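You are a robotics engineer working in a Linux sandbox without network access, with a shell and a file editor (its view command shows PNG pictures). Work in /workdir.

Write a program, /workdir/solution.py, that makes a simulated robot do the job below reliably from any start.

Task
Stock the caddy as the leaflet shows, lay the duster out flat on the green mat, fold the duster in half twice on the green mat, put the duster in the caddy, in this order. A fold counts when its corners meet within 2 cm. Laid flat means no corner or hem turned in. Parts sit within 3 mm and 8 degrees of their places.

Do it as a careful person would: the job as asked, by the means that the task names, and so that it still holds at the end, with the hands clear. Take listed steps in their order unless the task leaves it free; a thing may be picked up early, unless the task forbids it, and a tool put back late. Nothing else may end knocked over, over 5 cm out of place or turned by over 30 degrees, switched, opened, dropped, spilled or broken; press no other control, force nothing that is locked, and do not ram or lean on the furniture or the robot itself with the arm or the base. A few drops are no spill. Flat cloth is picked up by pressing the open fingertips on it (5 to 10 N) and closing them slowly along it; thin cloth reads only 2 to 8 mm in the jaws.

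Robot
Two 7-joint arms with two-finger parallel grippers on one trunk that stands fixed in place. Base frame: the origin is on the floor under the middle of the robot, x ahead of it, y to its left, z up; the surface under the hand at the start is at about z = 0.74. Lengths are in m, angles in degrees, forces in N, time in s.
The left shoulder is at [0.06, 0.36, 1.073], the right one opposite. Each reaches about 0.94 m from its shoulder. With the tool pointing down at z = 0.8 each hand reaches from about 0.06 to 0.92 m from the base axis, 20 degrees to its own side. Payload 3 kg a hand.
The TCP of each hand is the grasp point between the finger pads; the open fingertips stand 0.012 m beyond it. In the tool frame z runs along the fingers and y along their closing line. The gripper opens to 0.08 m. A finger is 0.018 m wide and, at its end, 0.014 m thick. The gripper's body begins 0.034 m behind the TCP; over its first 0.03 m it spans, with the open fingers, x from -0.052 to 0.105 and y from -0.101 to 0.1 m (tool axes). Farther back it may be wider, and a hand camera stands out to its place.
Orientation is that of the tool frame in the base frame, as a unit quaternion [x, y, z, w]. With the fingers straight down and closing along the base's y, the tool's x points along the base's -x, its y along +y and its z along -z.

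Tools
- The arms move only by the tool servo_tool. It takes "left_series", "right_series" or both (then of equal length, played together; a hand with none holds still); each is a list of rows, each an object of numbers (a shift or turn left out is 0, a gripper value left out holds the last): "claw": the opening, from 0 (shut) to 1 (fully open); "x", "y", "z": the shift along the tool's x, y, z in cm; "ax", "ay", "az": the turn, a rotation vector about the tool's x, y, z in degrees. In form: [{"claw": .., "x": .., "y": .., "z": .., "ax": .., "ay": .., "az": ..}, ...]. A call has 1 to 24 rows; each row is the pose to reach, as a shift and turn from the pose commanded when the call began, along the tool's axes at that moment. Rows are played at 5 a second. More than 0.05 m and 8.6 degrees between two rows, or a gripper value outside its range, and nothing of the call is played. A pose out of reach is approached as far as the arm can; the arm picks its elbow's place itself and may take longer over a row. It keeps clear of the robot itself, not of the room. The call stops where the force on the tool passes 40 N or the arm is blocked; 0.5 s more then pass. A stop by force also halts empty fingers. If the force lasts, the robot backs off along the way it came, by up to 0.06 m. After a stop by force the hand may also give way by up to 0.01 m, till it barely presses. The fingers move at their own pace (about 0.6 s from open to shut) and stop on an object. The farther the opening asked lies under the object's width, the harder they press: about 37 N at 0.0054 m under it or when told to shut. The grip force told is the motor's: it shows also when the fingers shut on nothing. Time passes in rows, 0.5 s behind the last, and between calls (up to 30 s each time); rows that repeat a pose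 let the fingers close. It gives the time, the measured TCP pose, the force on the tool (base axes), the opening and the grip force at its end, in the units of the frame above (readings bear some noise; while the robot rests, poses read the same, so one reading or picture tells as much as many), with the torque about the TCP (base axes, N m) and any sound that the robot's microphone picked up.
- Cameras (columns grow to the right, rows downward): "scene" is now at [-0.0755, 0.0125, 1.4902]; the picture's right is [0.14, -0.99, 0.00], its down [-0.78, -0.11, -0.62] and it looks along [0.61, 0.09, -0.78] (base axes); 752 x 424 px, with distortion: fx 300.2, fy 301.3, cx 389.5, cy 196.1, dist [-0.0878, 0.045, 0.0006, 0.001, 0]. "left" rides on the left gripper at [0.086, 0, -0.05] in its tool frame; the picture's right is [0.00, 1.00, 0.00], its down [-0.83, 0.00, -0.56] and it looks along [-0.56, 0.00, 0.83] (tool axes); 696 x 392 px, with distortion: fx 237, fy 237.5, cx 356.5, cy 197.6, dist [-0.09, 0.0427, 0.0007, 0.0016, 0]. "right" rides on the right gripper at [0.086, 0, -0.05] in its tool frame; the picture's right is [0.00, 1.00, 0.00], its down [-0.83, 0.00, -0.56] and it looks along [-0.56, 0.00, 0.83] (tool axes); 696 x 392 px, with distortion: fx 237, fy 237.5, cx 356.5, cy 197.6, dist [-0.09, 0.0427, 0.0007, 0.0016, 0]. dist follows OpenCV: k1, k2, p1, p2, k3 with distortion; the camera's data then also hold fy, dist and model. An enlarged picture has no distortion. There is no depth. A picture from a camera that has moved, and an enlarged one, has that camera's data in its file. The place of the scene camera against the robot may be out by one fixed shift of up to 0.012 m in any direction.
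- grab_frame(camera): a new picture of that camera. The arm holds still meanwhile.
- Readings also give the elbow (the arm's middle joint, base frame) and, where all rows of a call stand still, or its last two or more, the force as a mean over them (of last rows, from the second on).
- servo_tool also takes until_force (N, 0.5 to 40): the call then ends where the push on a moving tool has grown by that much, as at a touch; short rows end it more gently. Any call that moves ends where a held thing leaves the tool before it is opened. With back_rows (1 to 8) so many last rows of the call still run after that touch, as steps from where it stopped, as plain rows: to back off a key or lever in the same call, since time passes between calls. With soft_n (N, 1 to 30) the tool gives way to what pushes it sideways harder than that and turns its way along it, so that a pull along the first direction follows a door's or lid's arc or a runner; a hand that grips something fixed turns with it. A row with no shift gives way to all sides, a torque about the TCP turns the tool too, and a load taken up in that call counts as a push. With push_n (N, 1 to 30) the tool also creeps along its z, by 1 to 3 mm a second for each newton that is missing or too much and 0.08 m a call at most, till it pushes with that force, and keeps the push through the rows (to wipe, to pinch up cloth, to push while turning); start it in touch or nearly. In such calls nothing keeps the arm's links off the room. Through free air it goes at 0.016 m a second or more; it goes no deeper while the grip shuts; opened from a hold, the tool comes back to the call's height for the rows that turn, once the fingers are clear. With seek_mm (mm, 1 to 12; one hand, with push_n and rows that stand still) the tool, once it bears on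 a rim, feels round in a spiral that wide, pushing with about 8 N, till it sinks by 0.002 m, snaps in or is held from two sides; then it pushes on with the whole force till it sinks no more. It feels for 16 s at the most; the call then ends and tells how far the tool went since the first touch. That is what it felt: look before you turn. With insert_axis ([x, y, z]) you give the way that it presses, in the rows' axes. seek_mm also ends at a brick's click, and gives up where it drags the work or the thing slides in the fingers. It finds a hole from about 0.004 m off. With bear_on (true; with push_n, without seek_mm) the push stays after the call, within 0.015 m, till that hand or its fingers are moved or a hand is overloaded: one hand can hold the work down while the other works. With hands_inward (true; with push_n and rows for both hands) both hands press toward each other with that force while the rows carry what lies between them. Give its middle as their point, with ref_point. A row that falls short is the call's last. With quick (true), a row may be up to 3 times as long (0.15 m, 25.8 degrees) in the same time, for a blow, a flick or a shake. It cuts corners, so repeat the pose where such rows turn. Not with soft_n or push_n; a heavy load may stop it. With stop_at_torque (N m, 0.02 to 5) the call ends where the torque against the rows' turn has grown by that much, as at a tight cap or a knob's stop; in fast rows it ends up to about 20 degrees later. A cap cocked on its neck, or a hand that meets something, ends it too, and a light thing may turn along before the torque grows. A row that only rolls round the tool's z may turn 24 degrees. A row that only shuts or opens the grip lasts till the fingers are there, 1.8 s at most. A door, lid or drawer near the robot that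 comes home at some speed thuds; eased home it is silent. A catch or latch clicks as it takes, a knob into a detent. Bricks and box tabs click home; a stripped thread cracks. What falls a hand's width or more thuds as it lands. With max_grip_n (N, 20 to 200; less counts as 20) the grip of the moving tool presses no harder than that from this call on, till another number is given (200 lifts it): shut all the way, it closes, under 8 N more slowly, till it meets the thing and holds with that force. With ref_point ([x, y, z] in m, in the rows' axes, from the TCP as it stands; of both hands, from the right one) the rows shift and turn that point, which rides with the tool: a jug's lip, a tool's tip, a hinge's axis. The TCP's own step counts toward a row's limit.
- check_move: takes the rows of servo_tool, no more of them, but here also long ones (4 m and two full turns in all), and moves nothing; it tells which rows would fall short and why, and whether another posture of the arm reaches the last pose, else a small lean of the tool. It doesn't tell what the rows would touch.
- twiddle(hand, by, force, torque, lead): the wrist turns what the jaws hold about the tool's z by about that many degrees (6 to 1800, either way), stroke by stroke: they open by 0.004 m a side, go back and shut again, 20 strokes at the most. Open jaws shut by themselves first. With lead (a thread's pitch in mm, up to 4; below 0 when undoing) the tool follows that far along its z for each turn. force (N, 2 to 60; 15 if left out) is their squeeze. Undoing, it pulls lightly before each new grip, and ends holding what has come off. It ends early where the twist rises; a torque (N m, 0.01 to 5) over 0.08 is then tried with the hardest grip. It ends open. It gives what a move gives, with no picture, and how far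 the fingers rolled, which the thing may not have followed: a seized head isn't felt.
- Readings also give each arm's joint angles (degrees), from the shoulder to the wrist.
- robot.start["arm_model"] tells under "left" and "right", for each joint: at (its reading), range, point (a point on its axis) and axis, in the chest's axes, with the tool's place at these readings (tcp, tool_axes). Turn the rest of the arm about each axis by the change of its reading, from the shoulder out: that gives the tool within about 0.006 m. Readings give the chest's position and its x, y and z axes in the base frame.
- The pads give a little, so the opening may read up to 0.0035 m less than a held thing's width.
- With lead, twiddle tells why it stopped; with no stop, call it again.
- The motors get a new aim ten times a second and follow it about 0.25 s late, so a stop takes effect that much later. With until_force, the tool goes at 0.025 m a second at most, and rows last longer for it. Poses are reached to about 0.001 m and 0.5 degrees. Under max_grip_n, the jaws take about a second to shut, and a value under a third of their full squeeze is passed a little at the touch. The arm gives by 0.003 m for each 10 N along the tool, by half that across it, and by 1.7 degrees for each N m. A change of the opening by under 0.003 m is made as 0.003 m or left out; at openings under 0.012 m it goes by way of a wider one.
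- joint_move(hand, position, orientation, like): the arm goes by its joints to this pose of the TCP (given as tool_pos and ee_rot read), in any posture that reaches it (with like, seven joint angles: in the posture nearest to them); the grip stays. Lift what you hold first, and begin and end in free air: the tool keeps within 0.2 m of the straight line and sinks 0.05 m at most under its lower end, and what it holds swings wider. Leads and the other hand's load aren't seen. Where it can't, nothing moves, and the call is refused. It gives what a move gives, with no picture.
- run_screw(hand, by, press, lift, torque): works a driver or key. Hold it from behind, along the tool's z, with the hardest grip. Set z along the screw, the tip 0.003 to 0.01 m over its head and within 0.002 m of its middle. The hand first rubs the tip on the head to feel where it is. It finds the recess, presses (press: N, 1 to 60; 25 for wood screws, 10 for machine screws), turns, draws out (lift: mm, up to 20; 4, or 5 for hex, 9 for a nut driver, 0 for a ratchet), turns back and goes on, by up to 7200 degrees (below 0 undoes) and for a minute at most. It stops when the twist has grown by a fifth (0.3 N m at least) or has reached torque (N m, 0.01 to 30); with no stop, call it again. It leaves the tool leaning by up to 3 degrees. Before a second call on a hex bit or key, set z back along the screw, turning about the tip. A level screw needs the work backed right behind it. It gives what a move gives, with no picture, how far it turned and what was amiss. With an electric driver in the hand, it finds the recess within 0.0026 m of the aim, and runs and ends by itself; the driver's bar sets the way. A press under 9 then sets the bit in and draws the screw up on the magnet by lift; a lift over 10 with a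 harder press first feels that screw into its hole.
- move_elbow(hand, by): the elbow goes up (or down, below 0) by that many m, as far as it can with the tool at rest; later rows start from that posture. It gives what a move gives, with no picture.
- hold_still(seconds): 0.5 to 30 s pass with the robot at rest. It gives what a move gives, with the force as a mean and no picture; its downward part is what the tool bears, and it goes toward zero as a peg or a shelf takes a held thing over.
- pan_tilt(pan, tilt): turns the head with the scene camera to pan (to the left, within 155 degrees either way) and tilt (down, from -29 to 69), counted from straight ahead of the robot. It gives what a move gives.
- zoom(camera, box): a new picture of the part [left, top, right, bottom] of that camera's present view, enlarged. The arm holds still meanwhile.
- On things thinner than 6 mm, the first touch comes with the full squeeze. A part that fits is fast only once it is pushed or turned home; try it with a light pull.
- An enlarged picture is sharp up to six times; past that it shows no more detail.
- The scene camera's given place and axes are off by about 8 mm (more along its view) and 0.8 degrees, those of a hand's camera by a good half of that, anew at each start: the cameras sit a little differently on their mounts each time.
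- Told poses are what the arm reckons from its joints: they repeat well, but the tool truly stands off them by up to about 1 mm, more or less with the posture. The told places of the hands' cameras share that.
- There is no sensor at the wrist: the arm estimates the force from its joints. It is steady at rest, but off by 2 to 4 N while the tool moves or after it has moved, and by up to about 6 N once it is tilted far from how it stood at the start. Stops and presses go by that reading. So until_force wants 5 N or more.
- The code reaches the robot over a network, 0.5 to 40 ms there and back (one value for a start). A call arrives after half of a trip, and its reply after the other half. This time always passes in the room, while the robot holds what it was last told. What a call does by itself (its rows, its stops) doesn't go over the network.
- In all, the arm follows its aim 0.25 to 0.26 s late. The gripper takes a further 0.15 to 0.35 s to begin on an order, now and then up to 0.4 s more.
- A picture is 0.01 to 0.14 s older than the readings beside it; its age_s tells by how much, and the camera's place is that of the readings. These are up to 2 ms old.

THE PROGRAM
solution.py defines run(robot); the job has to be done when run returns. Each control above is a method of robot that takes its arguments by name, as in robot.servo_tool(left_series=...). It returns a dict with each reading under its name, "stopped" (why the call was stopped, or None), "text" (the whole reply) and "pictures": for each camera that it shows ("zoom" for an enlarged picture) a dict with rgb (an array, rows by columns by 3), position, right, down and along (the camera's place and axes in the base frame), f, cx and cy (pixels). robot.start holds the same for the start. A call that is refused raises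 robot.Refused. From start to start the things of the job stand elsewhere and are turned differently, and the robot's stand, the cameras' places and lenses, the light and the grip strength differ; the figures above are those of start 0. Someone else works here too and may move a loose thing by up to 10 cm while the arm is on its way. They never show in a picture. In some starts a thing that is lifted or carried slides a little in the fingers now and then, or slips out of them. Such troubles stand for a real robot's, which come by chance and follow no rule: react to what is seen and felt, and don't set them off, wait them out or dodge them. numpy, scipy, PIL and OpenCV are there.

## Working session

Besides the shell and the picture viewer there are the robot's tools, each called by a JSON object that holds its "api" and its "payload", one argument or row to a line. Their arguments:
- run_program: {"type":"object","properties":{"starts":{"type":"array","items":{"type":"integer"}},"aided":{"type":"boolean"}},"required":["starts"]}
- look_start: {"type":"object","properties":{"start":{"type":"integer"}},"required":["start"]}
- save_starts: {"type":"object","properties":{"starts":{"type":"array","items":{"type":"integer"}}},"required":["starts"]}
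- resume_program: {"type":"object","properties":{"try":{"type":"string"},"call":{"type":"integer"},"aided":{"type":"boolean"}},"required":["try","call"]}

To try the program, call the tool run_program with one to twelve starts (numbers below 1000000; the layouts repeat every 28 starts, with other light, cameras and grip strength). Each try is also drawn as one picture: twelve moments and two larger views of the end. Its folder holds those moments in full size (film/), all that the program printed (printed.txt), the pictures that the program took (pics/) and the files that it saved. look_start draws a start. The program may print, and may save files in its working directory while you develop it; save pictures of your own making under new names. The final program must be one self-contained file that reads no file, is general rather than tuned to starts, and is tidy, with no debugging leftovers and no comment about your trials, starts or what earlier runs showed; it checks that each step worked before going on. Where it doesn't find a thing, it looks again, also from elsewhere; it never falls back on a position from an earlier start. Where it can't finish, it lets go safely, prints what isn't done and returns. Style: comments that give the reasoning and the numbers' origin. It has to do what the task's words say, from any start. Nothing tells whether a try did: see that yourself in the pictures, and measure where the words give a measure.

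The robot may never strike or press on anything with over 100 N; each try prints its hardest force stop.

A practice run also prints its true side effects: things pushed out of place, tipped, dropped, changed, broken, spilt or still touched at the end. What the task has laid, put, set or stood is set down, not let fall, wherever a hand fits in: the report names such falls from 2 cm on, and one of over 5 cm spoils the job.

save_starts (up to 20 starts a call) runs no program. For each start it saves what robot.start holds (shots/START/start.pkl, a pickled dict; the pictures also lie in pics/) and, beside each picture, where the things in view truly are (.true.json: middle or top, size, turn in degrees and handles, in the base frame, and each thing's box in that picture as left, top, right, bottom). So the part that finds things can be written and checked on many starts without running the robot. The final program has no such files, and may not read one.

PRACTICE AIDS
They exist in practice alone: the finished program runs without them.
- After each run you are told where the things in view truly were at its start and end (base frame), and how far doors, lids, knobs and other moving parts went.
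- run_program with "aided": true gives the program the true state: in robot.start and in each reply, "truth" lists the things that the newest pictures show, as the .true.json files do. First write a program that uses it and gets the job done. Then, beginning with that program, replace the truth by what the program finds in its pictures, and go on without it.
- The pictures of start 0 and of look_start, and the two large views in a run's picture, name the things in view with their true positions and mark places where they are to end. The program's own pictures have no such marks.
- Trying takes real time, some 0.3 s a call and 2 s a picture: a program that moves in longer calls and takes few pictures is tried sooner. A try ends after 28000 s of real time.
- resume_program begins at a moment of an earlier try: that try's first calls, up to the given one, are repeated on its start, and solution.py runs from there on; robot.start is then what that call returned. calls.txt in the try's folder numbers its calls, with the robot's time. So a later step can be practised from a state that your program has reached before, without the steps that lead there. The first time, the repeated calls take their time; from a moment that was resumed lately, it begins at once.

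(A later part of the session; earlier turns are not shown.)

```bash
cd /workdir && head -c 29000 src/65_duster.py
```

```text
# ---------------------------------------------------------------------- handling the duster

# The fingers close along `inward` and end at `point`. If both start on the cloth, they pinch up a
# ridge of its top layer. To take an `edge` with all its layers, the outer finger starts on the mat and
# sweeps the edge up against the inner one: it then stands between the pads and falls out flat later.
Grip = namedtuple("Grip", "point inward opening edge", defaults=(False,))

HOLD = 0.025      # how much of a hem is taken between the pads
TIP_HOLD = 0.023  # how much of a tip is taken; from the side, a little less
SKIM = 0.0185     # the TCP's height at which the fingertips pass 2 mm over one layer on the mat
PRESS = 0.0136    # and the one at which they press on it with 7 N, the arm giving by 2 mm
HOVER = 0.12      # from where a hand comes straight down
LAYER = 0.002     # what each further layer adds,
PRESSED_LAYER = 0.0012   # and when it is pressed
RAISED = 0.03     # a hem that is let go this high isn't creased by the fingertips, and falls out flat
LEAN = 0.018      # by how much it then falls forward
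HEM_SPAN = SIDE - math.sqrt(2) * TIP_HOLD
DIAGONAL_SPAN = math.sqrt(2) * HEM_SPAN

# How the duster lies down from one corner, from opposite ones and from both ends of a hem: how far
# it hangs, how far apart the hands are at the most, its outline, and the pairs of grips that may
# follow, each with its closing line and the places it goes to. Places count from between the hands,
# along the way of laying and across it.
Outcome = namedtuple("Outcome", "hang span outline sequels")
KITE = Outcome(0.33, 0.0, [(0.03, -0.02), (0.03, 0.02), (-0.2, 0.08), (-0.33, 0), (-0.2, -0.08)],
               [[(0, [(0.015, 0)]), (0, [(-DIAGONAL_SPAN - 0.015, 0)])]])
TRIANGLE = Outcome(0.19, DIAGONAL_SPAN, [(0.015, -0.18), (0.015, 0.18), (-0.19, 0.03), (-0.19, -0.03)],
                   [[(90, [(0, side * (DIAGONAL_SPAN / 2 + 0.015))]), (0, [(-DIAGONAL_SPAN / 2 - 0.015, 0)])] for side in (-1, 1)])
SQUARE = Outcome(SIDE - HOLD, HEM_SPAN, [(x, y) for x in (HOLD, HOLD - SIDE) for y in (-SIDE / 2, SIDE / 2)],
                 [[(0, [(x, side * (SIDE / 2 - 0.024)) for x in (0.015, HOLD - SIDE / 2, 1.5 * HOLD - SIDE)]) for side in (-1, 1)]])


def hem_grip(edge, inward, hold):
    return Grip(edge + hold * inward, inward, hold + 0.008, True)


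def landing(grip):
    """Where the hand comes down. For an edge, that puts the inner finger where the fingers will end."""
    return grip.point - grip.edge * grip.opening / 2 * grip.inward


def tip_grips(tip, extra, stacked):
    """Ways of taking a tip, the best first: from the front, from half the side, and across it.
    Of corners that are stacked, a ridge takes the top one alone."""
    point = tip.point + (TIP_HOLD + extra) * tip.inward
    if stacked:
        return [Grip(point + 0.017 * tip.inward, way(heading(tip.inward) + off), 0.044) for off in (0, -30, 30, 90)]
    ways = [(TIP_HOLD + extra - 0.003 * bool(off), way(heading(tip.inward) + off)) for off in (0, -45, 45)]
    grips = [hem_grip(point - hold * inward, inward, hold) for hold, inward in ways]
    return grips + [Grip(point, leftward(tip.inward), 0.036)]


def hem_stroke(onward, lean):
    """After a hem has been let go from on high, the back finger pushes it over, if it hasn't fallen, and
    then skims over it: where the jaws had doubled it, its edge stands up."""
    return [at((lean + ahead) * onward, -down) for ahead, down in ((0.008, 0), (0.014, RAISED), (0.026, RAISED), (0.033, RAISED), (0.04, RAISED))]


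def closer(paths, slack):
    """The paths of two hands, brought nearer to each other by `slack`; that of one hand as it is."""
    if len(paths) == 1:
        return paths
    return {hand: [(p + slack / 2 * unit(q - p), R) for (p, R), (q, _) in zip(paths[hand], paths[other(hand)])] for hand in paths}


def station(xy, z, closing, tilt=0.0):
    """The tool's pose with this heading of its closing line, and its top tilted that way."""
    return at(xy, z), spin(tilt, at(way(closing + 90), 0)) @ downward(closing + 90)


def stations(grip, points=()):
    """Waypoints that begin where the fingers come down, and go on by these (xy, z, turn, tilt)."""
    return [station(xy, z, heading(grip.inward) + turn, *tilt) for xy, z, turn, *tilt in [(landing(grip), SKIM, 0), *points]]


def laying(outcome, widest):
    """The hands' way from on high to where they let go: (distance before the end, height, span).

    At first they come down less steeply than the cloth is paid out, which drags its far end by some
    0.04 and so pulls it straight. Then they go more steeply, so that it is slack when they let go."""
    hang, span = outcome.hang, min(outcome.span, widest)
    ending = [(0.064, 0.135), (0.03, 0.07), (0.01, SKIM + RAISED)] if outcome is SQUARE else [(0.045, 0.038), (0.02, SKIM + LAYER), (0, SKIM + LAYER)]
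    return [(hang + 0.05, max(hang + 0.045, 0.31), widest)] + [(*step, span) for step in [(hang + 0.05, hang + 0.03), (hang + 0.01, hang), *ending]]


class Duster:
    """Lays the duster out, folds it and puts it away, looking at it anew after every move."""

    LIMIT = 7   # the highest cost that is taken on: some 4 mm are then left to the nearest thing

    def __init__(self, rig, stocking):
        self.rig, self.stocking = rig, stocking
        self.shape, self.places = None, {}
        self.misses = 0      # pinches in a row that have come up empty
        self.setbacks = 0    # moves in a row that were to end as a square and didn't
        self.held = None     # where the hands let go of it last
        self.outcome = None  # and how it was to lie then
        self.creases = []    # the ways in which its folded edges face
        self.rounds = 0      # moves in a row that have begun from a duster lying nearly open

    def run(self):
        """A fold that has come out badly can't be mended: the duster is then laid out anew."""
        self.look([0.28, -0.02])
        for _ in range(5):
            self.lay_flat()
            if self.fold_twice() and self.put_away():
                return
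        raise Unfinished("the duster won't stay folded")

    def look(self, expected):
        self.shape = find_duster(self.rig, self.stocking.caddy, expected)
        return self.shape

    # Choosing hands and ways.

    def rate(self, options, opening=0.04):
        """The cost of each option, which has waypoints for one grip or for two, with the hands that
        suit it best; and for each of its grips that hand, its poses and its first posture."""
        rig, count, weighed = self.rig, len(options[0]), {}
        for hand, j, flip in itertools.product(HANDS, range(count), (0, 180)):
            roll = spin(flip)
            paths = [[(p, R @ roll) for p, R in option[j]] for option in options]
            paths = [[(at(path[0][0], HOVER), path[0][1])] + path for path in paths]
            weighed[hand, j, flip] = (paths, *rig.weigh(hand, paths, opening))
        least, picks = np.full(len(options), np.inf), [None] * len(options)
        for hands, flips in itertools.product(itertools.permutations(HANDS, count), itertools.product((0, 180), repeat=count)):
            paths, costs, postures = zip(*(weighed[key] for key in zip(hands, range(count), flips)))
            if count == 2:
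                gaps = arms_apart(*(rig.arms[hand].balls(q.reshape(-1, 7)) for hand, q in zip(hands, postures)))
                gap, berth = np.reshape(gaps, (2, len(options), -1)).min(2)
                costs += (np.maximum(np.interp(gap, [-0.1, 0.008, 0.02, 0.045], [100, 5.5, 4.5, 0]), np.interp(berth, [-0.03, 0.005, 0.03], [6.2, 4.8, 0])),)
            cost = 0.8 * np.max(costs, 0) + 0.2 * np.sum(costs, 0)
            for i in np.flatnonzero(cost < least):
                least[i], picks[i] = cost[i], [(hand, path[i][1:], q[i, 0]) for hand, path, q in zip(hands, paths, postures)]
        return least, picks

    def free(self, points):
        """Whether cloth can lie at all of these places."""
        points = np.array([at(point, 0.01) for point in points])
        return on_table(points, 0.012).all() and not self.stocking.caddy.in_tray(points).any() and all(solid.distance(points).min() > 0.01 for solid in self.rig.solids.values())

    def places_for(self, outcome):
        """Where the duster can be laid down with this outcome, as (heading, end of the hands' way,
        middle, penalty), the best few for each heading. The penalty tells how hard the grips would be
        that are to follow, and grows a little with the distance from the mat's middle."""
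        if outcome.hang not in self.places:
            if outcome is SQUARE:
                directions = [axis + off for axis in range(0, 360, 90) for off in (0, -6, 6, -12, 12)]
                centres = level_grid([0, 0], [0.027, 0.036], 0, 0.009)
            else:
                directions, centres = range(0, 360, 15), level_grid([0.02, 0], [0.08, 0.06], 0, 0.02)
            outline, places, sequels = np.array(outcome.outline), [], []
            for direction, centre in itertools.product(directions, centres[..., :2].reshape(-1, 2)):
                axes = np.array([way(direction), way(direction + 90)])
                end = centre - (outline.min(0) + outline.max(0)) / 2 @ axes
                points = end + outline @ axes
                if (np.abs(points) < MAT_HALF - 0.007).all() if outcome is SQUARE else self.free([*points, *points - 0.04 * axes[0]]):
                    places.append((direction, end, centre))
                    sequels += [[[station(end + point @ axes, SKIM, direction + closing) for point in points] for closing, points in pair] for pair in outcome.sequels]
            costs = np.minimum(self.rate(sequels)[0], 20).reshape(len(places), -1)
            places = [(*place, (cost.min() + cost.mean()) / 2 + 10 * length(place[2])) for place, cost in zip(places, costs)]
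            self.places[outcome.hang] = [place for _, group in itertools.groupby(places, lambda place: place[0])
                                         for place in sorted(group, key=lambda place: place[3])[:12 if outcome is SQUARE else 5]]
        return self.places[outcome.hang]

    def plan_lay(self, grips, outcome, widest):
        """The cost, place and hands for laying the duster down once it hangs from these grips."""
        middle, chord = np.mean([grip.point for grip in grips], 0), grips[-1].point - grips[0].point
        # On the way up two hands turn, so that the cloth leaves them without a twist: their closing
        # line comes to lie along a diagonal, but across a hem.
        across = heading(grips[0].inward) + 90 if outcome is KITE else heading(chord)
        twists = [wrap(across + 90 * (outcome is not TRIANGLE) - heading(grip.inward), 180) for grip in grips]
        options, penalties, places = [], [], []
        for place, half_turn in itertools.product(self.places_for(outcome), (90, -90)):
            direction, end, _, penalty = place
            turn = wrap(direction + half_turn - across)
            # A hem is best turned over, so that what was doubled in the jaws comes to lie on top.
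            flipped = way(direction - turn) @ (self.shape.middle - middle) > 0
            if abs(turn) < 135:
                steps = [(end - before * way(direction), z, span, 1) for before, z, span in laying(outcome, widest)]
                top, height = steps[0][:2]
                steps[:0] = [(middle + (top - middle) * share, height * rise, length(chord), share) for share, rise in ((0.1, 0.4), (0.5, 0.85), (1, 1))]
                options.append([stations(grip, [(xy + side * span / 2 * way(across + share * turn), z, share * (turn + twist))
                                                for xy, z, span, share in steps]) for grip, twist, side in zip(grips, twists, (-1, 1))])
                penalties.append(penalty + 0.005 * abs(turn) + (4 if outcome is SQUARE and not flipped else 0))
                places.append(place)
        if not options:
            return np.inf, None, None
        costs, picks = self.rate(options)
        i = np.argmin(costs + penalties + 100 * (costs > self.LIMIT))
        return costs[i], places[i], picks[i]

    # Pinching and letting go.

    def has_cloth(self, hand):
        """One layer reads 1.5 mm, and empty jaws read nil."""
        return 0.0006 < self.rig.opening(hand) < 0.02

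    def pinch(self, hand, grip, low):
        """Press the open fingertips on the cloth, or on a heap of it, and close them slowly."""
        rig = self.rig
        touched = rig.glide({hand: [low]}, 0.02, ease=1, until_force=8)
        p, R = rig.pose(hand)
        p = p - (0.0025 if touched else SKIM - PRESS) * UP
        slide = at(grip.point - landing(grip), 0)
        shares = [(0, 0)] * 3 + [(k / 3, 0) for k in (1, 2, 3) if grip.edge] + [(1, min(k, 5) / 5) for k in range(1, 9)]
        rig.play({hand: [(p + slid * slide, R, (1 - shut) * grip.opening) for slid, shut in shares]})
        rig.set_opening([hand], 0, 3)
        return self.has_cloth(hand)

    def take(self, grips, hands):
        """Bring the hands over their grips and pinch the duster. If it has been moved, they stay empty."""
        rig, low = self.rig, {}
        for grip, (hand, path, _) in zip(grips, hands):
            tilt = 1.5 * grip.edge   # so that the finger on the mat and the one on the cloth press alike
            rise = (grip.opening / 2 + 0.014) * math.sin(math.radians(tilt))
            if (np.abs(path[0][0][:2]) > MAT_HALF + 0.01).any():
                rise -= MAT_TOP
            low[hand] = path[0][0] + rise * UP, spin(-tilt, at(leftward(grip.inward), 0)) @ path[0][1]
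        # Each hand comes in by itself, well apart from the other; the last stretch they go together.
        middle = np.mean([p for p, _ in low.values()], 0)
        for grip, (hand, _, posture) in list(zip(grips, hands)) * 2:
            goal = at(low[hand][0] + (0.04 * unit(low[hand][0] - middle) if len(grips) == 2 else 0), HOVER), low[hand][1]
            if not rig.reached(hand, goal, 0.03):
                rig.travel(hand, goal, posture, opening=grip.opening, alone=len(grips) == 1)
                if len(grips) == 2:
                    rig.straighten(hand, 0.3)
        rig.glide({hand: [(p + 0.065 * UP, R)] for hand, (p, R) in low.items()}, 0.15)
        if not all(rig.reached(hand, (p + 0.065 * UP, R)) for hand, (p, R) in low.items()):
            self.misses += 2
            return False
        rig.glide({hand: [(p + 0.015 * UP, R)] for hand, (p, R) in low.items()}, 0.1, ease=1)
        if all(self.pinch(hand, grip, low[hand]) for hand, grip in zip(low, grips)) and all(map(self.has_cloth, low)):
            self.misses = 0
            return True
        self.misses += 1
        self.let_go(low)
        return False

    def let_go(self, hands, stroke=(), opening=0.04):
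        """Open, make the stroke (a list of shifts) as far as there is room for it, and rise."""
        rig = self.rig
        paths = {hand: [(p + shift, R) for shift in (np.zeros(3), *stroke)] for hand in hands for p, R in [rig.pose(hand)]}
        costs = np.max([rig.weigh(hand, [[pose] for pose in path], opening, start=rig.joints(hand))[0] for hand, path in paths.items()], 0)
        count = np.cumprod(costs <= max(self.LIMIT, costs[0])).sum()
        paths = {hand: path[:count] + [(path[count - 1][0] + 0.03 * UP, path[0][1])] for hand, path in paths.items()}
        if count > 2:
            # The back finger keeps behind the hem till that has left the jaws, so it can't fall back.
            rig.set_opening(hands, 0.013)
            rig.glide({hand: path[1:2] for hand, path in paths.items()}, 0.06, ease=1)
            paths = {hand: path[1:] for hand, path in paths.items()}
        rig.set_opening(hands, opening)
        rig.glide(paths, 0.06, ease=1)
        rig.glide({hand: [(at(path[-1][0], max(path[-1][0][2] + 0.01, HOVER)), path[0][1])] for hand, path in paths.items()}, 0.15)

    def carry(self, paths, speed, **options):
        """Go along the paths; False if a hand loses the duster, or if it snags. A bunched pinch
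        settles thinner under the load, which the robot takes for a loss."""
        rig, hand = self.rig, next(iter(paths))
        while True:
            stopped, held = rig.glide(paths, speed, **options) or "", all(map(self.has_cloth, paths))
            if not held or "left the tool" not in stopped:
                return held and "passed its limit" not in stopped
            distances = [length(p - rig.pose(hand)[0]) for p, _ in paths[hand]]
            first = min(int(np.argmin(distances)) + 1, len(distances) - 1)
            paths = {each: path[first:] for each, path in paths.items()}

    def put_back(self, hands):
        """Set down what is still held where it was taken."""
        lows = {hand: [path[1], path[0]] for hand, path, _ in hands}
        if any(map(self.has_cloth, lows)):
            self.rig.glide(lows, 0.1)
        self.let_go(lows)

    # Laying it out.

    def hem_moves(self):
        """A duster that lies nearly open is laid down anew from a hem, the soundest first."""
        shape = self.shape
        doubts = np.abs(shape.lengths - SIDE) + shape.shortfalls + np.roll(shape.shortfalls, -1)
        if self.held is not None:
            doubts -= 0.3 * np.linalg.norm(shape.middles - self.held.mean(0), axis=1)
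        if self.rounds % 3 == 0:
            # A pleat close to a corner stays in unless the hem is drawn taut from its very ends.
            tips = [Tip(shape.nearest(corner), unit(shape.middle - corner), 1) for corner in shape.corners]
            for k in np.argsort(shape.lengths):
                yield self.by_tips([tips[k], tips[k - 3]], SQUARE)
        hold = HOLD + 0.003 * (self.misses % 2)
        for k, inset in itertools.product(np.argsort(doubts), (0.035, 0.024)):
            along = unit(shape.sides[k])
            edges = shape.nearest(shape.corners[k] + inset * along), shape.nearest(shape.corners[k - 3] - inset * along)
            yield [[hem_grip(edge, leftward(along), hold) for edge in edges]], SQUARE, SIDE - 2 * inset + 0.006

    def tip_moves(self):
        """However the duster is held, its lowest point is a corner, and that is laid down first. Hung
        from a corner it lies down as a kite; drawn taut between the kite's ends, as a triangle; and drawn
        taut between the triangle's apex and one of its ends, which are the ends of a hem, as a square."""
        tips = self.shape.tips(self.held)
        moves = [(0.1 * (0.5 + tip.chance) + (self.setbacks % 3 == 2 or self.misses // 4 % 2), [tip], KITE) for tip in tips]
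        for a, b in itertools.combinations([] if self.creases else tips, 2):
            apart = length(a.point - b.point)
            if apart > SIDE + 0.015:
                moves.append((0.25 * (a.chance * b.chance + max(a.chance, b.chance)), [a, b], TRIANGLE))
            elif apart > 0.16 and self.outcome is not KITE:
                moves.append((a.chance * b.chance * min(1, (apart / 0.21) ** 2), [a, b], SQUARE))
        return (self.by_tips(chosen, outcome) for _, chosen, outcome in sorted(moves, key=lambda move: -move[0]))

    def by_tips(self, tips, outcome):
        """A move: the ways of gripping these tips, the outcome, and how far the hands may draw apart."""
        grips = [tip_grips(tip, 0.006 * (self.misses % 2), self.creases) for tip in tips]
        ways = sorted(itertools.product(range(4), repeat=len(tips)), key=sum)
        return [[options[i] for options, i in zip(grips, picked)] for picked in ways], outcome, 0.0 if outcome is KITE else DIAGONAL_SPAN + 0.015

    def feasible(self, moves):
        """Those of the moves that the arms can make, each with the first of its grips that come easily."""
        for choices, outcome, widest in moves:
            costs = self.rate([[stations(grip) for grip in grips] for grips in choices])[0]
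            best = np.argmin(costs + 0.5 * np.arange(len(costs)) + 100 * (costs > self.LIMIT))
            if costs[best] <= self.LIMIT:
                cost, place, hands = self.plan_lay(choices[best], outcome, widest)
                if cost <= self.LIMIT:
                    yield choices[best], hands, place, outcome, widest

    def spread(self):
        """One move towards laying the duster flat; after every two misses, the next best one."""
        self.rounds = self.rounds + 1 if self.shape.area > 0.75 * SIDE ** 2 else 0
        moves = itertools.chain(self.hem_moves() if self.rounds else [], self.tip_moves())
        plans = list(itertools.islice(self.feasible(moves), self.misses // 2 % 2 + 1))
        if not plans:
            raise Unfinished("the duster lies out of reach")
        self.look(self.lay(*plans[-1]))

    def lay(self, grips, hands, place, outcome, widest):
        """Lift the duster, draw the hands apart till it is taut, and lay it down in one drawn-out
        move. Returns where it should lie."""
        rig, onward = self.rig, way(place[0])
        if not self.take(grips, hands):
            return self.shape.middle

        def stretch(first, last, slack=0.0):
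            return closer({hand: path[first:last] for hand, path, _ in hands}, slack)

        # If one hand loses it high up, the other still lays it down, drawn out.
        lifted = self.carry(stretch(1, 4), 0.15, ease=4, rest=4)
        if not lifted and (rig.pose(hands[0][0])[0][2] < 0.15 or all(self.has_cloth(hand) for hand, _, _ in hands)):
            self.put_back(hands)
            self.misses += 2
            return self.shape.middle
        slack = 0.0
        if len(hands) == 2:
            rig.glide(stretch(3, 5), 0.012, ease=1, until_force=5)
            slack = max(0.0, min(outcome.span, widest) - length(rig.pose("left")[0] - rig.pose("right")[0]))
        self.carry(stretch(5, None, slack), 0.11, ease=3)
        self.held, self.outcome, self.creases = np.array([rig.pose(hand)[0][:2] for hand, _, _ in hands]), outcome, []
        self.setbacks += outcome is SQUARE or self.setbacks % 3 == 2
        self.let_go([hand for hand, _, _ in hands], hem_stroke(onward, 0.01) if outcome is SQUARE else [at(0.037 * onward, 0)] if outcome is KITE else [])
        return place[2]

    # Mending it where it lies.

    def reach(self, points, closings, opening):
        """Take a hand along these (xy, z) with the first of the closing lines that comes easily.
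        Returns the hand, or None if neither can."""
        rig, points = self.rig, [(points[0][0], SKIM + 0.08), (points[0][0], SKIM + 0.012), *points]
        costs, picks = self.rate([[[station(xy, z, line) for xy, z in points]] for line in closings], opening)
        best = np.argmin(costs + 0.3 * np.arange(len(costs)))
        (hand, path, posture), = picks[best]
        if costs[best] > self.LIMIT or not rig.travel(hand, path[0], posture, opening=opening):
            return None
        rig.glide({hand: path[1:2]}, 0.15)
        rig.glide({hand: path[2:]}, 0.04, ease=1)
        return hand

    def leave(self, hand):
        if hand:
            p, R = self.rig.pose(hand)
            self.rig.glide({hand: [(at(p, SKIM + 0.08), R)]}, 0.12)

    def smooth(self):
        """Stroke outwards, just over the cloth, wherever a hem or a corner may lie turned in on top."""
        shape, low = self.shape, SKIM - 0.0005
        for k in np.flatnonzero(shape.lengths < SIDE - 0.003):
            along, missing = unit(shape.sides[k]), SIDE + 0.005 - shape.lengths[k]
            for corner, outward in ((shape.corners[k], -along), (shape.corners[k - 3], along)):
                edge = corner + 0.05 * leftward(along)
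                ends = [(edge - (missing + 0.02) * outward, low), (edge + (missing + 0.01) * outward, low)]
                self.leave(self.reach(ends, heading(outward) + np.array([90, 65, 115, 40, 140]), 0.06))
        for k in np.flatnonzero(shape.shortfalls > 0.0085):
            corner, outward = shape.corners[k], unit(shape.corners[k] - shape.middle)
            ends = [(corner - (2 * shape.shortfalls[k] + 0.03) * outward, low), (corner + 0.008 * outward, low)]
            self.leave(self.reach(ends, heading(outward) + np.array([0, 30, -30, 60, -60, 90]), 0.002))

    def draw_onto_mat(self):
        """Press on the side that is to lead and draw the duster till it lies well within the mat."""
        shape, limit = self.shape, MAT_HALF - 0.008
        shift = np.maximum(0, -limit - shape.outline.min(0)) - np.maximum(0, shape.outline.max(0) - limit)
        start = shape.middle + 0.1 * unit(shift)
        self.leave(self.reach([(start, SKIM), (start, PRESS), (start + shift, PRESS)], heading(shift) + np.array([90, 65, 115, 40, 140]), 0.07))

    def peel(self):
        """Where a triangle's two halves cover each other, so do the corners at its apex, and a pinch
        would take both. A fingertip draws the upper one back."""
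        shape, outward = self.shape, leftward(unit(self.held[1] - self.held[0]))
        outward *= np.sign((shape.middle - self.held[0]) @ outward)
        start, low = shape.outline[np.argmax(shape.outline @ outward)] - 0.04 * outward, PRESS + 1.6 * PRESSED_LAYER
        self.leave(self.reach([(start, SKIM + LAYER), (start, low), (start - 0.045 * outward, low)], heading(outward) + np.arange(0, 180, 30), 0.002))

    def flaws(self):
        """By how many times its allowance the worst of the flaws is out.

        With its thickness, the flat duster shows 5 mm larger than it is, and so 4 % in area. A hem that
        stands on edge takes 10 mm or more off that. A corner that only curls up stays within 9 mm of where
        the hems meet; one that is turned in doesn't."""
        shape = self.shape
        return max((1.04 - shape.area / SIDE ** 2) / 0.037, (SIDE + 0.005 - shape.lengths.min()) / 0.012, shape.shortfalls.max() / 0.0105)

    def overhang(self):
        return (np.abs(self.shape.outline) - MAT_HALF).max()

    def flat(self):
        return self.flaws() <= 1 and self.overhang() <= 0

    def mend(self):
        """Smooth the duster for as long as that helps, and draw it onto the mat. True if it lies flat there."""
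        before = np.inf
        while self.shape.area > 0.84 * SIDE ** 2 and 0.82 < self.flaws() < 0.85 * before:
            before = self.flaws()
            self.smooth()
            self.look(self.shape.middle)
        for _ in range(2):
            if self.flaws() <= 1 and self.overhang() > 0 and (np.ptp(self.shape.outline, axis=0) < 2 * MAT_HALF - 0.006).all():
                self.draw_onto_mat()
                self.look(self.shape.middle)
        return self.flat()

    def lay_flat(self):
        for _ in range(40):
            if self.shape.area > 0.75 * SIDE ** 2:
                self.setbacks = 0
            if not self.misses and self.mend():
                return
            if self.outcome is TRIANGLE and self.shape.area < 0.535 * SIDE ** 2 and self.misses % 2 == 0:
                self.peel()
                self.look(self.shape.middle)
            self.spread()
        raise Unfinished("the duster won't lie flat")

    # Folding it.

    def fold(self, choices, pause, stroke):
        """Make the fold that comes easiest. Each choice has grips with their waypoints, the ways the
        creases will face, and a penalty. The hands rest before the waypoint `pause`.
        False if the arms can't do it."""
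        costs, picks = self.rate([[stations(grip, steps) for grip, steps in moves] for moves, _, _ in choices])
        order = [i for i in np.argsort(costs + [penalty for _, _, penalty in choices]) if costs[i] <= self.LIMIT]
        if not order:
            self.misses += 1
            return False
        best = order[self.misses // 2 % len(order)]
        (moves, creases, _), hands, middle = choices[best], picks[best], self.shape.middle
        if self.take([grip for grip, _ in moves], hands):
            paths = {hand: path for hand, path, _ in hands}
            if self.carry({hand: path[1:pause] for hand, path in paths.items()}, 0.1, ease=4, rest=4):
                if pause:
                    self.carry({hand: path[pause:] for hand, path in paths.items()}, 0.08, ease=3)
                self.let_go(paths, *stroke(creases[-1]))
                self.creases, middle = creases, np.mean([path[-1][0][:2] for path in paths.values()], 0)
            else:
                self.put_back(hands)
        self.look(middle)
        return True

    def from_hem(self, point):
        """How far the point is from the hem that was held last, whose corners tend to curl up."""
        return 0.0 if self.held is None else length(point - self.held.mean(0))

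    def fold_first(self):
        """Both hands pinch up the middle line, so that the halves hang level with each other, and lay
        them down together. The half that lay ahead ends underneath."""
        shape, choices, opening = self.shape, [], 0.044
        for k, ahead, back in itertools.product(range(4), (0.04, 0.075), (0.19, 0.15)):
            # As in laying it out: (d
```

```bash
cd /workdir && tail -c +29001 src/65_duster.py; cat mk.sh; cat dev/variants.txt
```

```text
istance before the end, height), first dragging and then with slack.
            steps = [(ahead, 0.05), (0.1, 0.14), (back, 0.145), (back, 0.135), (back - 0.02, 0.118), (0.07, 0.095), (0.045, 0.075), (0.03, 0.06), (LEAN, SKIM + RAISED)]
            a, b = shape.middles[k - 1], shape.middles[k - 3]
            line, moves = unit(b - a), []
            onward = -leftward(line)
            for end, inward in ((a, line), (b, -line)):
                grip = Grip(end + 0.0234 * inward, onward, opening)
                moves.append((grip, [(grip.point + (ahead - before) * onward - 0.001 * inward, z, 0) for before, z in steps]))
            if back - 0.17 < shape.middle @ onward + ahead < 0.125:
                choices.append((moves, [onward], 40 * (0.19 - back) + 10 * ahead - 20 * self.from_hem(shape.middles[k])))
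        return self.fold(choices, 4, lambda crease: (hem_stroke(crease, LEAN),))

    def fold_second(self):
        """One hand carries a short edge, both layers of it, over onto the other.

        It takes the edge near the corners, so that they don't hang down and turn in. Its arch is high
        and it tilts, so that the fingertips don't crease the cloth, and it lets go from on high."""
        shape, choices, hold = self.shape, [], TUNE["hold2"]
        crease = shape.facing(self.creases[0])
        arch = [(0.06, 0.036, 0), (0.2, 0.065, 0.3), (0.4, 0.082, 0.8), (0.6, 0.078, 1), (0.8, 0.062, 1), (1, 0.05, 1)]   # shares of the way and the tilt; height
        for k, tilt in itertools.product(((crease + 1) % 4, (crease + 3) % 4), (35, 20, 0)):
            start, end = (shape.middles[i] + TUNE["bias2"] * self.creases[0] for i in (k, k - 2))
            onward = unit(end - start)
            grip = hem_grip(shape.nearest(start), leftward(unit(shape.sides[k])), hold)
            goal = end - (hold + TUNE["short2"] - TIP * math.sin(math.radians(tilt))) * onward
            choices.append(([(grip, [(grip.point + (goal - grip.point) * share, z, 0, part * tilt) for share, z, part in arch])], [self.creases[0], -onward],
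                            2 * onward[1] - 20 * self.from_hem(start) + 0.25 * (35 - tilt)))
        return self.fold(choices, None, lambda crease: ([at(-0.02 * crease, 0.005)], 0.025))

    def open_corner(self):
        """Where the four corners lie on each other, and how much higher that is than on the mat."""
        shape = self.shape
        return shape.corners[np.argmin(shape.corners @ sum(self.creases))], self.stocking.caddy.floor(shape.middle) - MAT_TOP

    def skim(self):
        """Skim over the top layer towards the corners: that lays it down and draws it straight."""
        (corner, floor), (first, second) = self.open_corner(), self.creases
        outward, end, high = unit(-0.2 * first - second), corner + 0.012 * first, SKIM + floor + 0.005
        self.leave(self.reach([(end - 0.07 * outward, high), (end, high)], heading(outward) + np.array([90, 60, 120, 30, 150, 15, 165, 0]), 0.004))

    def press(self, opening, squeeze):
        (corner, floor), inward = self.open_corner(), unit(sum(self.creases))
        spot, low = corner + (0.016 + opening / 2) * inward, PRESS + floor + 3 * PRESSED_LAYER + 0.0005
        hand = self.reach([(spot, low + 0.01), (spot, low)], heading(inward) + np.array([0, 22, -22, 45, -45]), opening)
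        if hand:
            self.rig.set_opening([hand], opening - squeeze, 5)
        self.leave(hand)

    def neat(self, long, leeway=0.0):
        """Whether the outline is a rectangle, half the duster's size wide and this long. Its thickness
        adds 3 mm, and edges that miss each other by 2 cm add 1 cm more."""
        shape, sizes = self.shape, np.array([SIDE / 2, long]) + 0.003
        return (np.abs(np.sort(shape.lengths) - np.repeat(sizes, 2)).max() < 0.011 + leeway
                and abs(shape.area - sizes.prod()) / sizes.sum() < 0.0035 + leeway / 2)

    def fold_twice(self):
        """True once the duster lies on the mat in four even layers."""
        for _ in range(10):
            if len(self.creases) == 2:
                self.finish("after2")
                return self.neat(SIDE / 2) and self.overhang() <= 0
            if not ((self.neat(SIDE) and self.fold_second()) if self.creases else (self.flat() and self.fold_first())):
                break
        return False

    def finish(self, key):
        for name, *arguments in TUNE[key]:
            getattr(self, name)(*arguments)
            self.look(self.shape.middle)

    # Putting it away.

    def stow(self):
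        """Take the folded duster by the middle of a folded edge and draw it over the rim into the tray.
        It trails behind the hand, so that all its layers keep their places. False if the arms can't."""
        shape, caddy, hold, choices = self.shape, self.stocking.caddy, TUNE["hold3"], []
        onward, low, top = way(caddy.turn + 90), SKIM + FELT - MAT_TOP + 3 * LAYER, 0.129 - hold
        end = caddy.place(caddy.TRAY_MIDDLE - [0.015, 0], 0)[:2] + (SIDE / 4 - hold + 0.018) * onward
        for crease, penalty in zip(self.creases, (0.6, 0)):
            k = shape.facing(crease)
            inward = leftward(unit(shape.sides[k]))
            grip = hem_grip(shape.nearest(shape.middles[k]), inward, hold)
            # A Bezier curve that leaves the way the edge faces and meets the rim squarely.
            knots = np.array([grip.point, grip.point - 0.06 * inward, end - 0.2 * onward, end - 0.13 * onward])
            steps = [(grip.point - 0.004 * inward, 0.032, 0)]
            for t in (0.2, 0.4, 0.6, 0.8, 1):
                lead = [(1 - t) ** 2, 2 * t * (1 - t), t * t] @ np.diff(knots, axis=0)
                xy = [(1 - t) ** 3, 3 * t * (1 - t) ** 2, 3 * t * t * (1 - t), t ** 3] @ knots
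                turn = steps[-1][2] + wrap(heading(lead) - heading(-inward) - steps[-1][2])
                steps.append((xy, top if (end - xy) @ onward < 0.24 else 0.038, turn))
            steps += [(end - before * onward, z, turn) for before, z in ((0.09, top - 0.005), (0.03, low + 0.008), (0, low))]
            choices.append(([(grip, steps)], [way(heading(each) + turn) for each in self.creases], penalty - 2 * crease @ onward))
        return self.fold(choices, None, lambda crease: ())

    def put_away(self):
        """True once the duster lies in the tray, still folded."""
        for _ in range(5):
            if self.stocking.caddy.in_tray(self.shape.outline, -0.004).all():
                self.finish("after3")
                return self.neat(SIDE / 2, 0.01)
            if not self.neat(SIDE / 2, 0.004):
                return False
            self.stocking.follow_caddy()
            if not self.stow():
                raise Unfinished("the hands can't get into the tray")
        return False


TUNE = dict(hold2=0.028, bias2=-0.02, short2=0.01, hold3=0.034, after2=[("skim",)], after3=[("skim",)])
#!/bin/bash
# usage: mk.sh [dev files...]  -> solution.py
cd /workdir; cat src/*.py "$@" > solution.py; mkdir -p /tmp/chk; cd /tmp/chk
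python3 - <<'PY'
import runpy, builtins, ast, symtable
g = runpy.run_path('/workdir/solution.py'); src = open('/workdir/solution.py').read()
def walk(t):
    for s in t.get_symbols():
        if s.is_global() and s.is_referenced() and s.get_name() not in g and not hasattr(builtins, s.get_name()): print('UNDEFINED', t.get_name(), s.get_name())
    for c in t.get_children(): walk(c)
walk(symtable.symtable(src, 'solution.py', 'exec')); print('built', src.count('\n'), 'lines; run' if 'run' in g else 'lines; NO run')
PY
after2=[("skim",),("press",0.004,0)], after3=[("skim",),("press",0.004,0)]
after2=[("skim",),("press",0.024,0)], hold3=0.024, after3=[("skim",),("press",0.024,0)]
after2=[("skim",),("press",0.028,0.006)], hold3=0.028, after3=[("skim",),("press",0.028,0.006)]
```

```bash
cd /workdir && cat dev/dbg.py dev/k0.py dev/s5.py dev/w1.py
```

```text
# ======================================================================= development only
import pickle, time
np.set_printoptions(precision=4, suppress=True, linewidth=200)
LOG = open("log.txt", "w", buffering=1)
T0 = time.time()
def log(*a): print(*a, file=LOG)
_call = Rig.call
def call(self, name, **k):
    r = _call(self, name, **k)
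    self.n = getattr(self, "n", 0) + 1
    if r.get("truth"): self.truth = r["truth"]
    if r.get("stopped") or "short" in r.get("text", ""):
        log("   call", self.n, name, "|", " ".join(l for l in r.get("text", r["stopped"]).split("\n") if not l.startswith(("left_", "right_", "t:", "chest", "head", "left joints", "right joints", "stops so")))[:150], [(h, (self.pose(h)[0] * 1000).round().tolist(), self.force(h).round().tolist()) for h in HANDS if h + "_series" in k])
    return r
Rig.call = call
VIEWS = []
_view = Rig.view
def view(self, camera, picture):
    v = _view(self, camera, picture)
    VIEWS.append(dict(camera=camera, picture=picture, origin=self.origin.copy(), axes=self.axes.copy(), mounts=dict(self.mounts), grey=self.greys[camera],
                      truth=getattr(self, "truth", None), last={k: x for k, x in self.last.items() if k not in ("pictures", "truth", "text")}, tag=getattr(self, "tag", "")))
    return v
Rig.view = view
def dump(): pickle.dump(VIEWS, open("views.pkl", "wb"))
def thing(rig, n):
    for t in getattr(rig, "truth", None) or []:
        if t["name"] == n: return t
def T(rig, p): return (np.array(p) - rig.origin) @ rig.axes
def corners(rig): return T(rig, thing(rig, "duster")["own_corners"])
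def gaps(rig, tag):
    t = thing(rig, "duster")
    if t is None: return log(tag, "no truth")
    K = corners(rig); log(tag, "open", t["lies_open"], "top %.3f" % (t["top_z"] - .74), (K * 1000).round().astype(int).tolist(), "gaps", [int(1000 * length(K[i] - K[j])) for i in range(4) for j in range(i)])
def state(rig, h, tag=""):
    L = rig.last; log(tag, "t", L["t"], "real %.0f" % (time.time() - T0), h, rig.pose(h)[0], "F", rig.force(h).round(1), "w", L[h + "_width"], "g", L[h + "_grip_force"], "q", L[h + "_joint angles"])
def resumed(robot, start):
    s0 = pickle.load(open("/workdir/shots/%d/start.pkl" % (start % 28), "rb"))
    if "arm_model" not in robot.start:
        r = robot.hold_still(seconds=0.5)
        class Wrap:
            def __getattr__(s, n): return getattr(robot, n)
        w = Wrap(); w.start = dict(r, arm_model=s0["arm_model"], pictures=s0["pictures"]); return w
    return robot
# cloth-only development: the caddy is not stocked, but the planner treats it as stocked
SHOTS = []
def tile(im, tag):
    s = min(300 / im.shape[1], 300 / im.shape[0]); im = cv2.resize(im, None, fx=s, fy=s, interpolation=cv2.INTER_AREA)
    cv2.putText(im, tag, (3, 14), 0, .45, (0, 0, 0), 3); cv2.putText(im, tag, (3, 14), 0, .45, (0, 255, 255), 1); SHOTS.append(im)
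    cv2.imwrite("t%02d.jpg" % len(SHOTS), im); return im
def marks(im, P, col, r=2, text=None):
    for k, p in enumerate(P):
        u = (int((0.25 - (p[1] - CEN[1]) ) * 600), int((0.25 - (p[0] - CEN[0])) * 600)); cv2.circle(im, u, r, col, -1 if r < 4 else 1)
        if text: cv2.putText(im, str(k), (u[0] + 4, u[1] - 3), 0, .4, col, 1)
CEN = [0.06, 0.0]
_shape_in = shape_in
LAST = {}
def shape_in(view, *a):
    LAST["view"] = view; return _shape_in(view, *a)
_look = Duster.look
def look(self, expected):
    rig = self.rig; rig.tag = "top"; s = _look(self, expected); rig.tag = ""; VIEWS[-1]["held"] = self.held
    CEN[:] = [0.05, 0.0] if s.middle[1] < 0.2 and s.middle[0] < 0.2 else s.middle
    rgb, seen = LAST["view"].colours(level_grid(CEN, 0.25, 0.004, 1 / 600)); im = np.ascontiguousarray((rgb * seen[..., None]).astype(np.uint8)[::-1, ::-1, ::-1])
    t = thing(rig, "duster"); LAST["K"] = corners(rig) if t else None
    if t: marks(im, corners(rig), (255, 0, 0), 2, True)
    log("%6.1f" % rig.last["t"], "call", rig.n, "LOOK area %.3f" % (s.area / SIDE ** 2), "mid", (s.middle * 1000).round(), "sides", (s.lengths * 1000).round(), "short", (s.shortfalls * 1000).round(), "real %.0f" % (time.time() - T0))
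    gaps(rig, "        truth")
    LAST["im"] = tile(im, "%d c%d a%.2f o%s" % (len(SHOTS) + 1, rig.n, s.area / SIDE ** 2, t and t["lies_open"])); return s
Duster.look = look
_take = Duster.take
def take(self, grips, hands):
    for g, (h, _, _) in zip(grips, hands): marks(LAST["im"], [g.point], (0, 0, 255) if h == "right" else (0, 255, 0), 5)
    cv2.imwrite("t%02d.jpg" % len(SHOTS), LAST["im"])
    r = _take(self, grips, hands); rig = self.rig
    log("%6.1f" % rig.last["t"], "call", rig.n, "take", r, [(h, (g.point * 1000).round().tolist(), "slide" if g.edge else "tip", round(rig.opening(h) * 1000, 1)) for g, (h, _, _) in zip(grips, hands)]); return r
Duster.take = take
_pl = Duster.plan_lay
def pl(self, grips, outcome, span):
    t = time.process_time(); r = _pl(self, grips, outcome, span)
    if r[0] < 1e9 or len(grips) == 2: log("        plan", len(grips), "span %.3f->%.3f" % (length(grips[0].point - grips[-1].point), span), "KITE" if outcome is KITE else "TRI" if outcome is TRIANGLE else "SQUARE", "cost %.1f" % r[0], r[1] and (r[1][0], r[1][2].round(3).tolist(), round(float(r[1][3]), 1)), "cpu %.1f" % (time.process_time() - t))
    return r
Duster.plan_lay = pl
_pf = Duster.fold
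def pf(self, choices, *a):
    costs = self.rate([[stations(grip, steps) for grip, steps in moves] for moves, _, _ in choices])[0]
    log("        plan fold", [(int(i), choices[i][1][-1].round(1).tolist(), round(float(costs[i]), 1), round(float(choices[i][2]), 1)) for i in np.argsort(costs + [c[2] for c in choices])[:3]]); return _pf(self, choices, *a)
Duster.fold = pf
_lg = Duster.let_go
def lg(self, strokes, *a):
    log("        let go", "span %.3f" % length(self.rig.pose("left")[0] - self.rig.pose("right")[0]) if len(strokes) == 2 else "", [(h, round(self.rig.opening(h) * 1000, 1), (self.rig.pose(h)[0] * 1000).round().tolist()) for h in strokes]); return _lg(self, strokes, *a)
Duster.let_go = lg
_pinch = Duster.pinch
def pinch(self, hand, grip, low):
    r = _pinch(self, hand, grip, low); rig = self.rig
    log("        pinch", hand, r, "w %.1f z %.1f" % (1000 * rig.opening(hand), 1000 * rig.pose(hand)[0][2]), "F", rig.force(hand).round(), "open %.0f" % (1000 * grip.opening)); return r
Duster.pinch = pinch
def cloth_setup(robot):
    rig = Rig(robot); find_table(rig)
    hand = min(HANDS, key=lambda h: length(rig.arms[h].shoulder[:2] - [0.05, 0.33])); rig.park(other(hand))
    views = calibrate(rig, hand, True); log("fine", rig.origin, heading(rig.axes[:, 0]), rig.mounts[hand])
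    s = Stocking(rig, hand); s.seated = list(PARTS); s.set_caddy(caddy_in(views) or Caddy([0.01, 0.306], 0)); v = look_from(rig, [hand], [0.15, 0.3, 0], 0.42); lf = leaflet_in(views + [v]); log("leaflet", lf and lf.centre); rig.solids["leaflet"] = lf or rig.solids["leaflet"]
    rig.solids["unseen"] = block([0.15, 0.47], [0.2, 0.56], 0.1)
    rig.park(hand); calibrate(rig, other(hand), False); log("second", rig.mounts[other(hand)])
    pickle.dump(dict(origin=rig.origin, axes=rig.axes, mounts=rig.mounts, greys=rig.greys, caddy=(s.caddy.middle, s.caddy.turn), leaflet=vars(rig.solids['leaflet']), hand=hand, start={k: v for k, v in robot.start.items() if k != "pictures"}), open("setup.pkl", "wb"))
    return rig, s
def cloth_resume(robot, run):
    d = pickle.load(open("/workdir/runs/%s/setup.pkl" % run, "rb")); r = robot.hold_still(seconds=0.5)
    class Wrap:
        def __getattr__(s, n): return getattr(robot, n)
    w = Wrap(); w.start = dict(r, arm_model=d["start"]["arm_model"]); rig = Rig(w); rig.n = 1
    rig.set_frame(d["origin"], d["axes"]); rig.mounts, rig.greys = d["mounts"], d["greys"]; keep_out(rig)
    s = Stocking(rig, d["hand"]); s.seated = list(PARTS); s.set_caddy(Caddy(*d["caddy"])); rig.solids["unseen"] = block([0.15, 0.47], [0.2, 0.56], 0.1)
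    rig.solids["leaflet"] = Solid(**d["leaflet"]); pickle.dump(d, open("setup.pkl", "wb"))
    return rig, s

_c3 = Rig.call
def c3(self, name, **k):
    r = _c3(self, name, **k)
    if "meet the other arm" in r.get("text", ""): log("        model gap %.3f" % arms_apart(*(self.arms[h].balls(self.joints(h)) for h in HANDS))[0][0], [((self.pose(h)[0] * 1000).round().tolist(), self.last[h + "_joint angles"]) for h in HANDS])
    return r
Rig.call = c3
_tips = Shape.tips
def tips(self, held):
    out = _tips(self, held); K = LAST.get("K")
    if K is not None: log("        tips", [((t.point * 1000).round().astype(int).tolist(), round(float(t.chance), 2), "c%d:%d" % (np.argmin(np.linalg.norm(K[:, :2] - t.point, axis=1)), 1000 * np.linalg.norm(K[:, :2] - t.point, axis=1).min())) for t in sorted(out, key=lambda t: -t.chance)[:5]])
    return out
Shape.tips = tips
TRUTH = {}
NAMES = [p.name for p in PARTS]
_c2 = Rig.call
def call2(self, name, **k):
    r = _c2(self, name, **k)
    for t in r.get("truth") or []:
        if t["name"] in NAMES + ["duster"]: TRUTH[t["name"]] = t
        if t["name"] == "caddy" and "top" in t: TRUTH["caddy"] = t
    return r
Rig.call = call2
def tinfo(rig, placed):
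    t = TRUTH.get(placed.part.name)
    return "" if t is None else "err %s tilt %s" % (((placed.point(stature(placed.part) / 2) - T(rig, t["centre"])) * 1000).round(1), t.get("tilt"))
def show(r, rig): return "%s score %.2f up %s %s" % ((r.foot * 1000).round(), r.score, r.upright(), tinfo(rig, r)) if isinstance(r, Placed) else r
def traced(name):
    f = getattr(Stocking, name)
    def g(self, *a, **k):
        rig = self.rig; who = getattr(a[0], "part", a[0]).name if a and name != "look_over" else ""
        if name != "best_place": rig.tag = name + " " + who
        r = f(self, *a, **k); extra = ""
        if name == "measure":
            h = self.in_hand(); p = rig.pose(self.hand)[0]; t = TRUTH.get(who); c = TRUTH.get("caddy")
            extra = "foot-hole %s tilt %.1f grip %.1f %s" % (((h.foot - self.caddy.hole(h.part)) * 1000).round(1), np.degrees(np.arccos(min(1, h.axes[2, 2]))), 1000 * (p[2] - h.foot[2] - h.part.grip), tinfo(rig, h))
        log("%6.1f" % rig.last["t"], name, who, "->", show(r, rig), extra); return r
    setattr(Stocking, name, g)
for n in "survey search best_place approach grasp measure insert check_seat stand_up put_down".split(): traced(n)
_fih = find_in_hand
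def find_in_hand(e, v, R, d):
    r = _fih(e, v, R, d); log("        in hand score %.2f moved" % r.score, ((r.foot - e.foot) * 1000).round(1), "turned %.1f" % angle_between(r.axes, e.axes)); return r
import os
def variant():
    for i in range(1000):
        try: os.mkdir("/workdir/ctr/%d" % i); return i
        except FileExistsError: pass
DEV = dict(cap=850, scap=420, lenient=True, stock=True)
def noted(name):
    f = getattr(Duster, name)
    def g(self, *a):
        log("        " + name, *a); return f(self, *a)
    setattr(Duster, name, g)
for name in ("smooth", "peel", "draw_onto_mat", "put_away"): noted(name)
_reach = Duster.reach
def reach_(self, *a):
    r = _reach(self, *a)
    if r is None: log("        no reach")
    return r
Duster.reach = reach_
_spread = Duster.spread
def spread_(self):
    if self.rig.last["t"] > DEV["cap"]: raise Unfinished("time cap")
    return _spread(self)
Duster.spread = spread_
def stack(d, tag):
    if not thing(d.rig, "duster"): return
    K = corners(d.rig) * 1000; D = K[:, None] - K; u, v = d.creases; A = K[d.order]
    log("RESULT %s gap %d (%d) " % (tag, np.linalg.norm(D, axis=2).max(), np.linalg.norm(D[..., :2], axis=2).max()) + ' '.join('(%d,%d,z%d)' % ((a - A[0])[:2] @ u, (a - A[0])[:2] @ v, a[2]) for a in A), "area %.3f" % (d.shape.area / SIDE ** 2), (d.shape.lengths * 1000).round().astype(int).tolist(), (d.shape.shortfalls * 1000).round().astype(int).tolist())
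_lf = Duster.lay_flat
def lf(self):
    _lf(self); log("FLAT", self.rig.n)
    if thing(self.rig, "duster"): F = corners(self.rig)[:, :2]; self.F = F - F.mean(0)
Duster.lay_flat = lf
_f0 = Duster.fold
def f0(self, *a):
    n = self.creases; r = _f0(self, *a)
    if self.creases is not n:
        if len(n) < 2: log("FOLD%d" % len(self.creases), self.rig.n, self.creases[-1])
        if len(n) == 1 and hasattr(self, "F"):
            u, v = self.creases; self.order = np.argsort([(3 if p @ u > 0 else 2) if p @ v > 0 else (0 if p @ u > 0 else 1) for p in self.F])
        if len(n): stack(self, "fold2" if len(n) == 1 else "stow")
    return r
Duster.fold = f0
def finish(self, key):
    for name, *arguments in TUNE[key]:
        getattr(self, name)(*arguments); self.look(self.shape.middle); stack(self, "  %s%s" % (name, arguments or ""))
if "TUNE" in globals() and "after2" in TUNE: Duster.finish = finish
_neat = Duster.neat
def neat(self, *a):
    r = _neat(self, *a)
    if not r: log("RESULT NOT NEAT", a, "area %.3f" % (self.shape.area / SIDE ** 2), (self.shape.lengths * 1000).round())
    return r or DEV["lenient"]
Duster.neat = neat
_srun = Stocking.run
def srun(self):
    try:
        if not DEV["stock"]: raise Unfinished("skipped")
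        _srun(self); log("STOCKED t %.0f" % self.rig.last["t"])
    except Unfinished as e:
        log("STOCKING FAILED", e); print("stocking failed:", e)
        if len(self.rig.loads[self.hand]): self.put_down(self.held.part)
        if self.caddy is None: self.survey()
        self.seated = list(PARTS); self.set_caddy(self.caddy)
Stocking.run = srun
_appr = Stocking.approach
def appr(self, placed):
    if self.rig.last["t"] > DEV["scap"]: raise Unfinished("time cap")
    return _appr(self, placed)
Stocking.approach = appr
_cal = calibrate
def calibrate(rig, hand, move_mat):
    r = _cal(rig, hand, move_mat); log("fine" if move_mat else "second", rig.origin, heading(rig.axes[:, 0]), rig.mounts[hand]); return r
_run = run
def run(robot):
    try:
        lines = open("/workdir/dev/variants.txt").read().strip().split("\n"); V = variant() % len(lines); log("VARIANT", V, lines[V]); v = eval("dict(%s)" % lines[V]); DEV.update(v)
        if "TUNE" in globals(): TUNE.update(v)
        for t in robot.start.get("truth") or []:
            if t["name"] in NAMES: TRUTH[t["name"]] = t
        _run(robot)
    finally: dump(); log("real %.0f" % (time.time() - T0))
```

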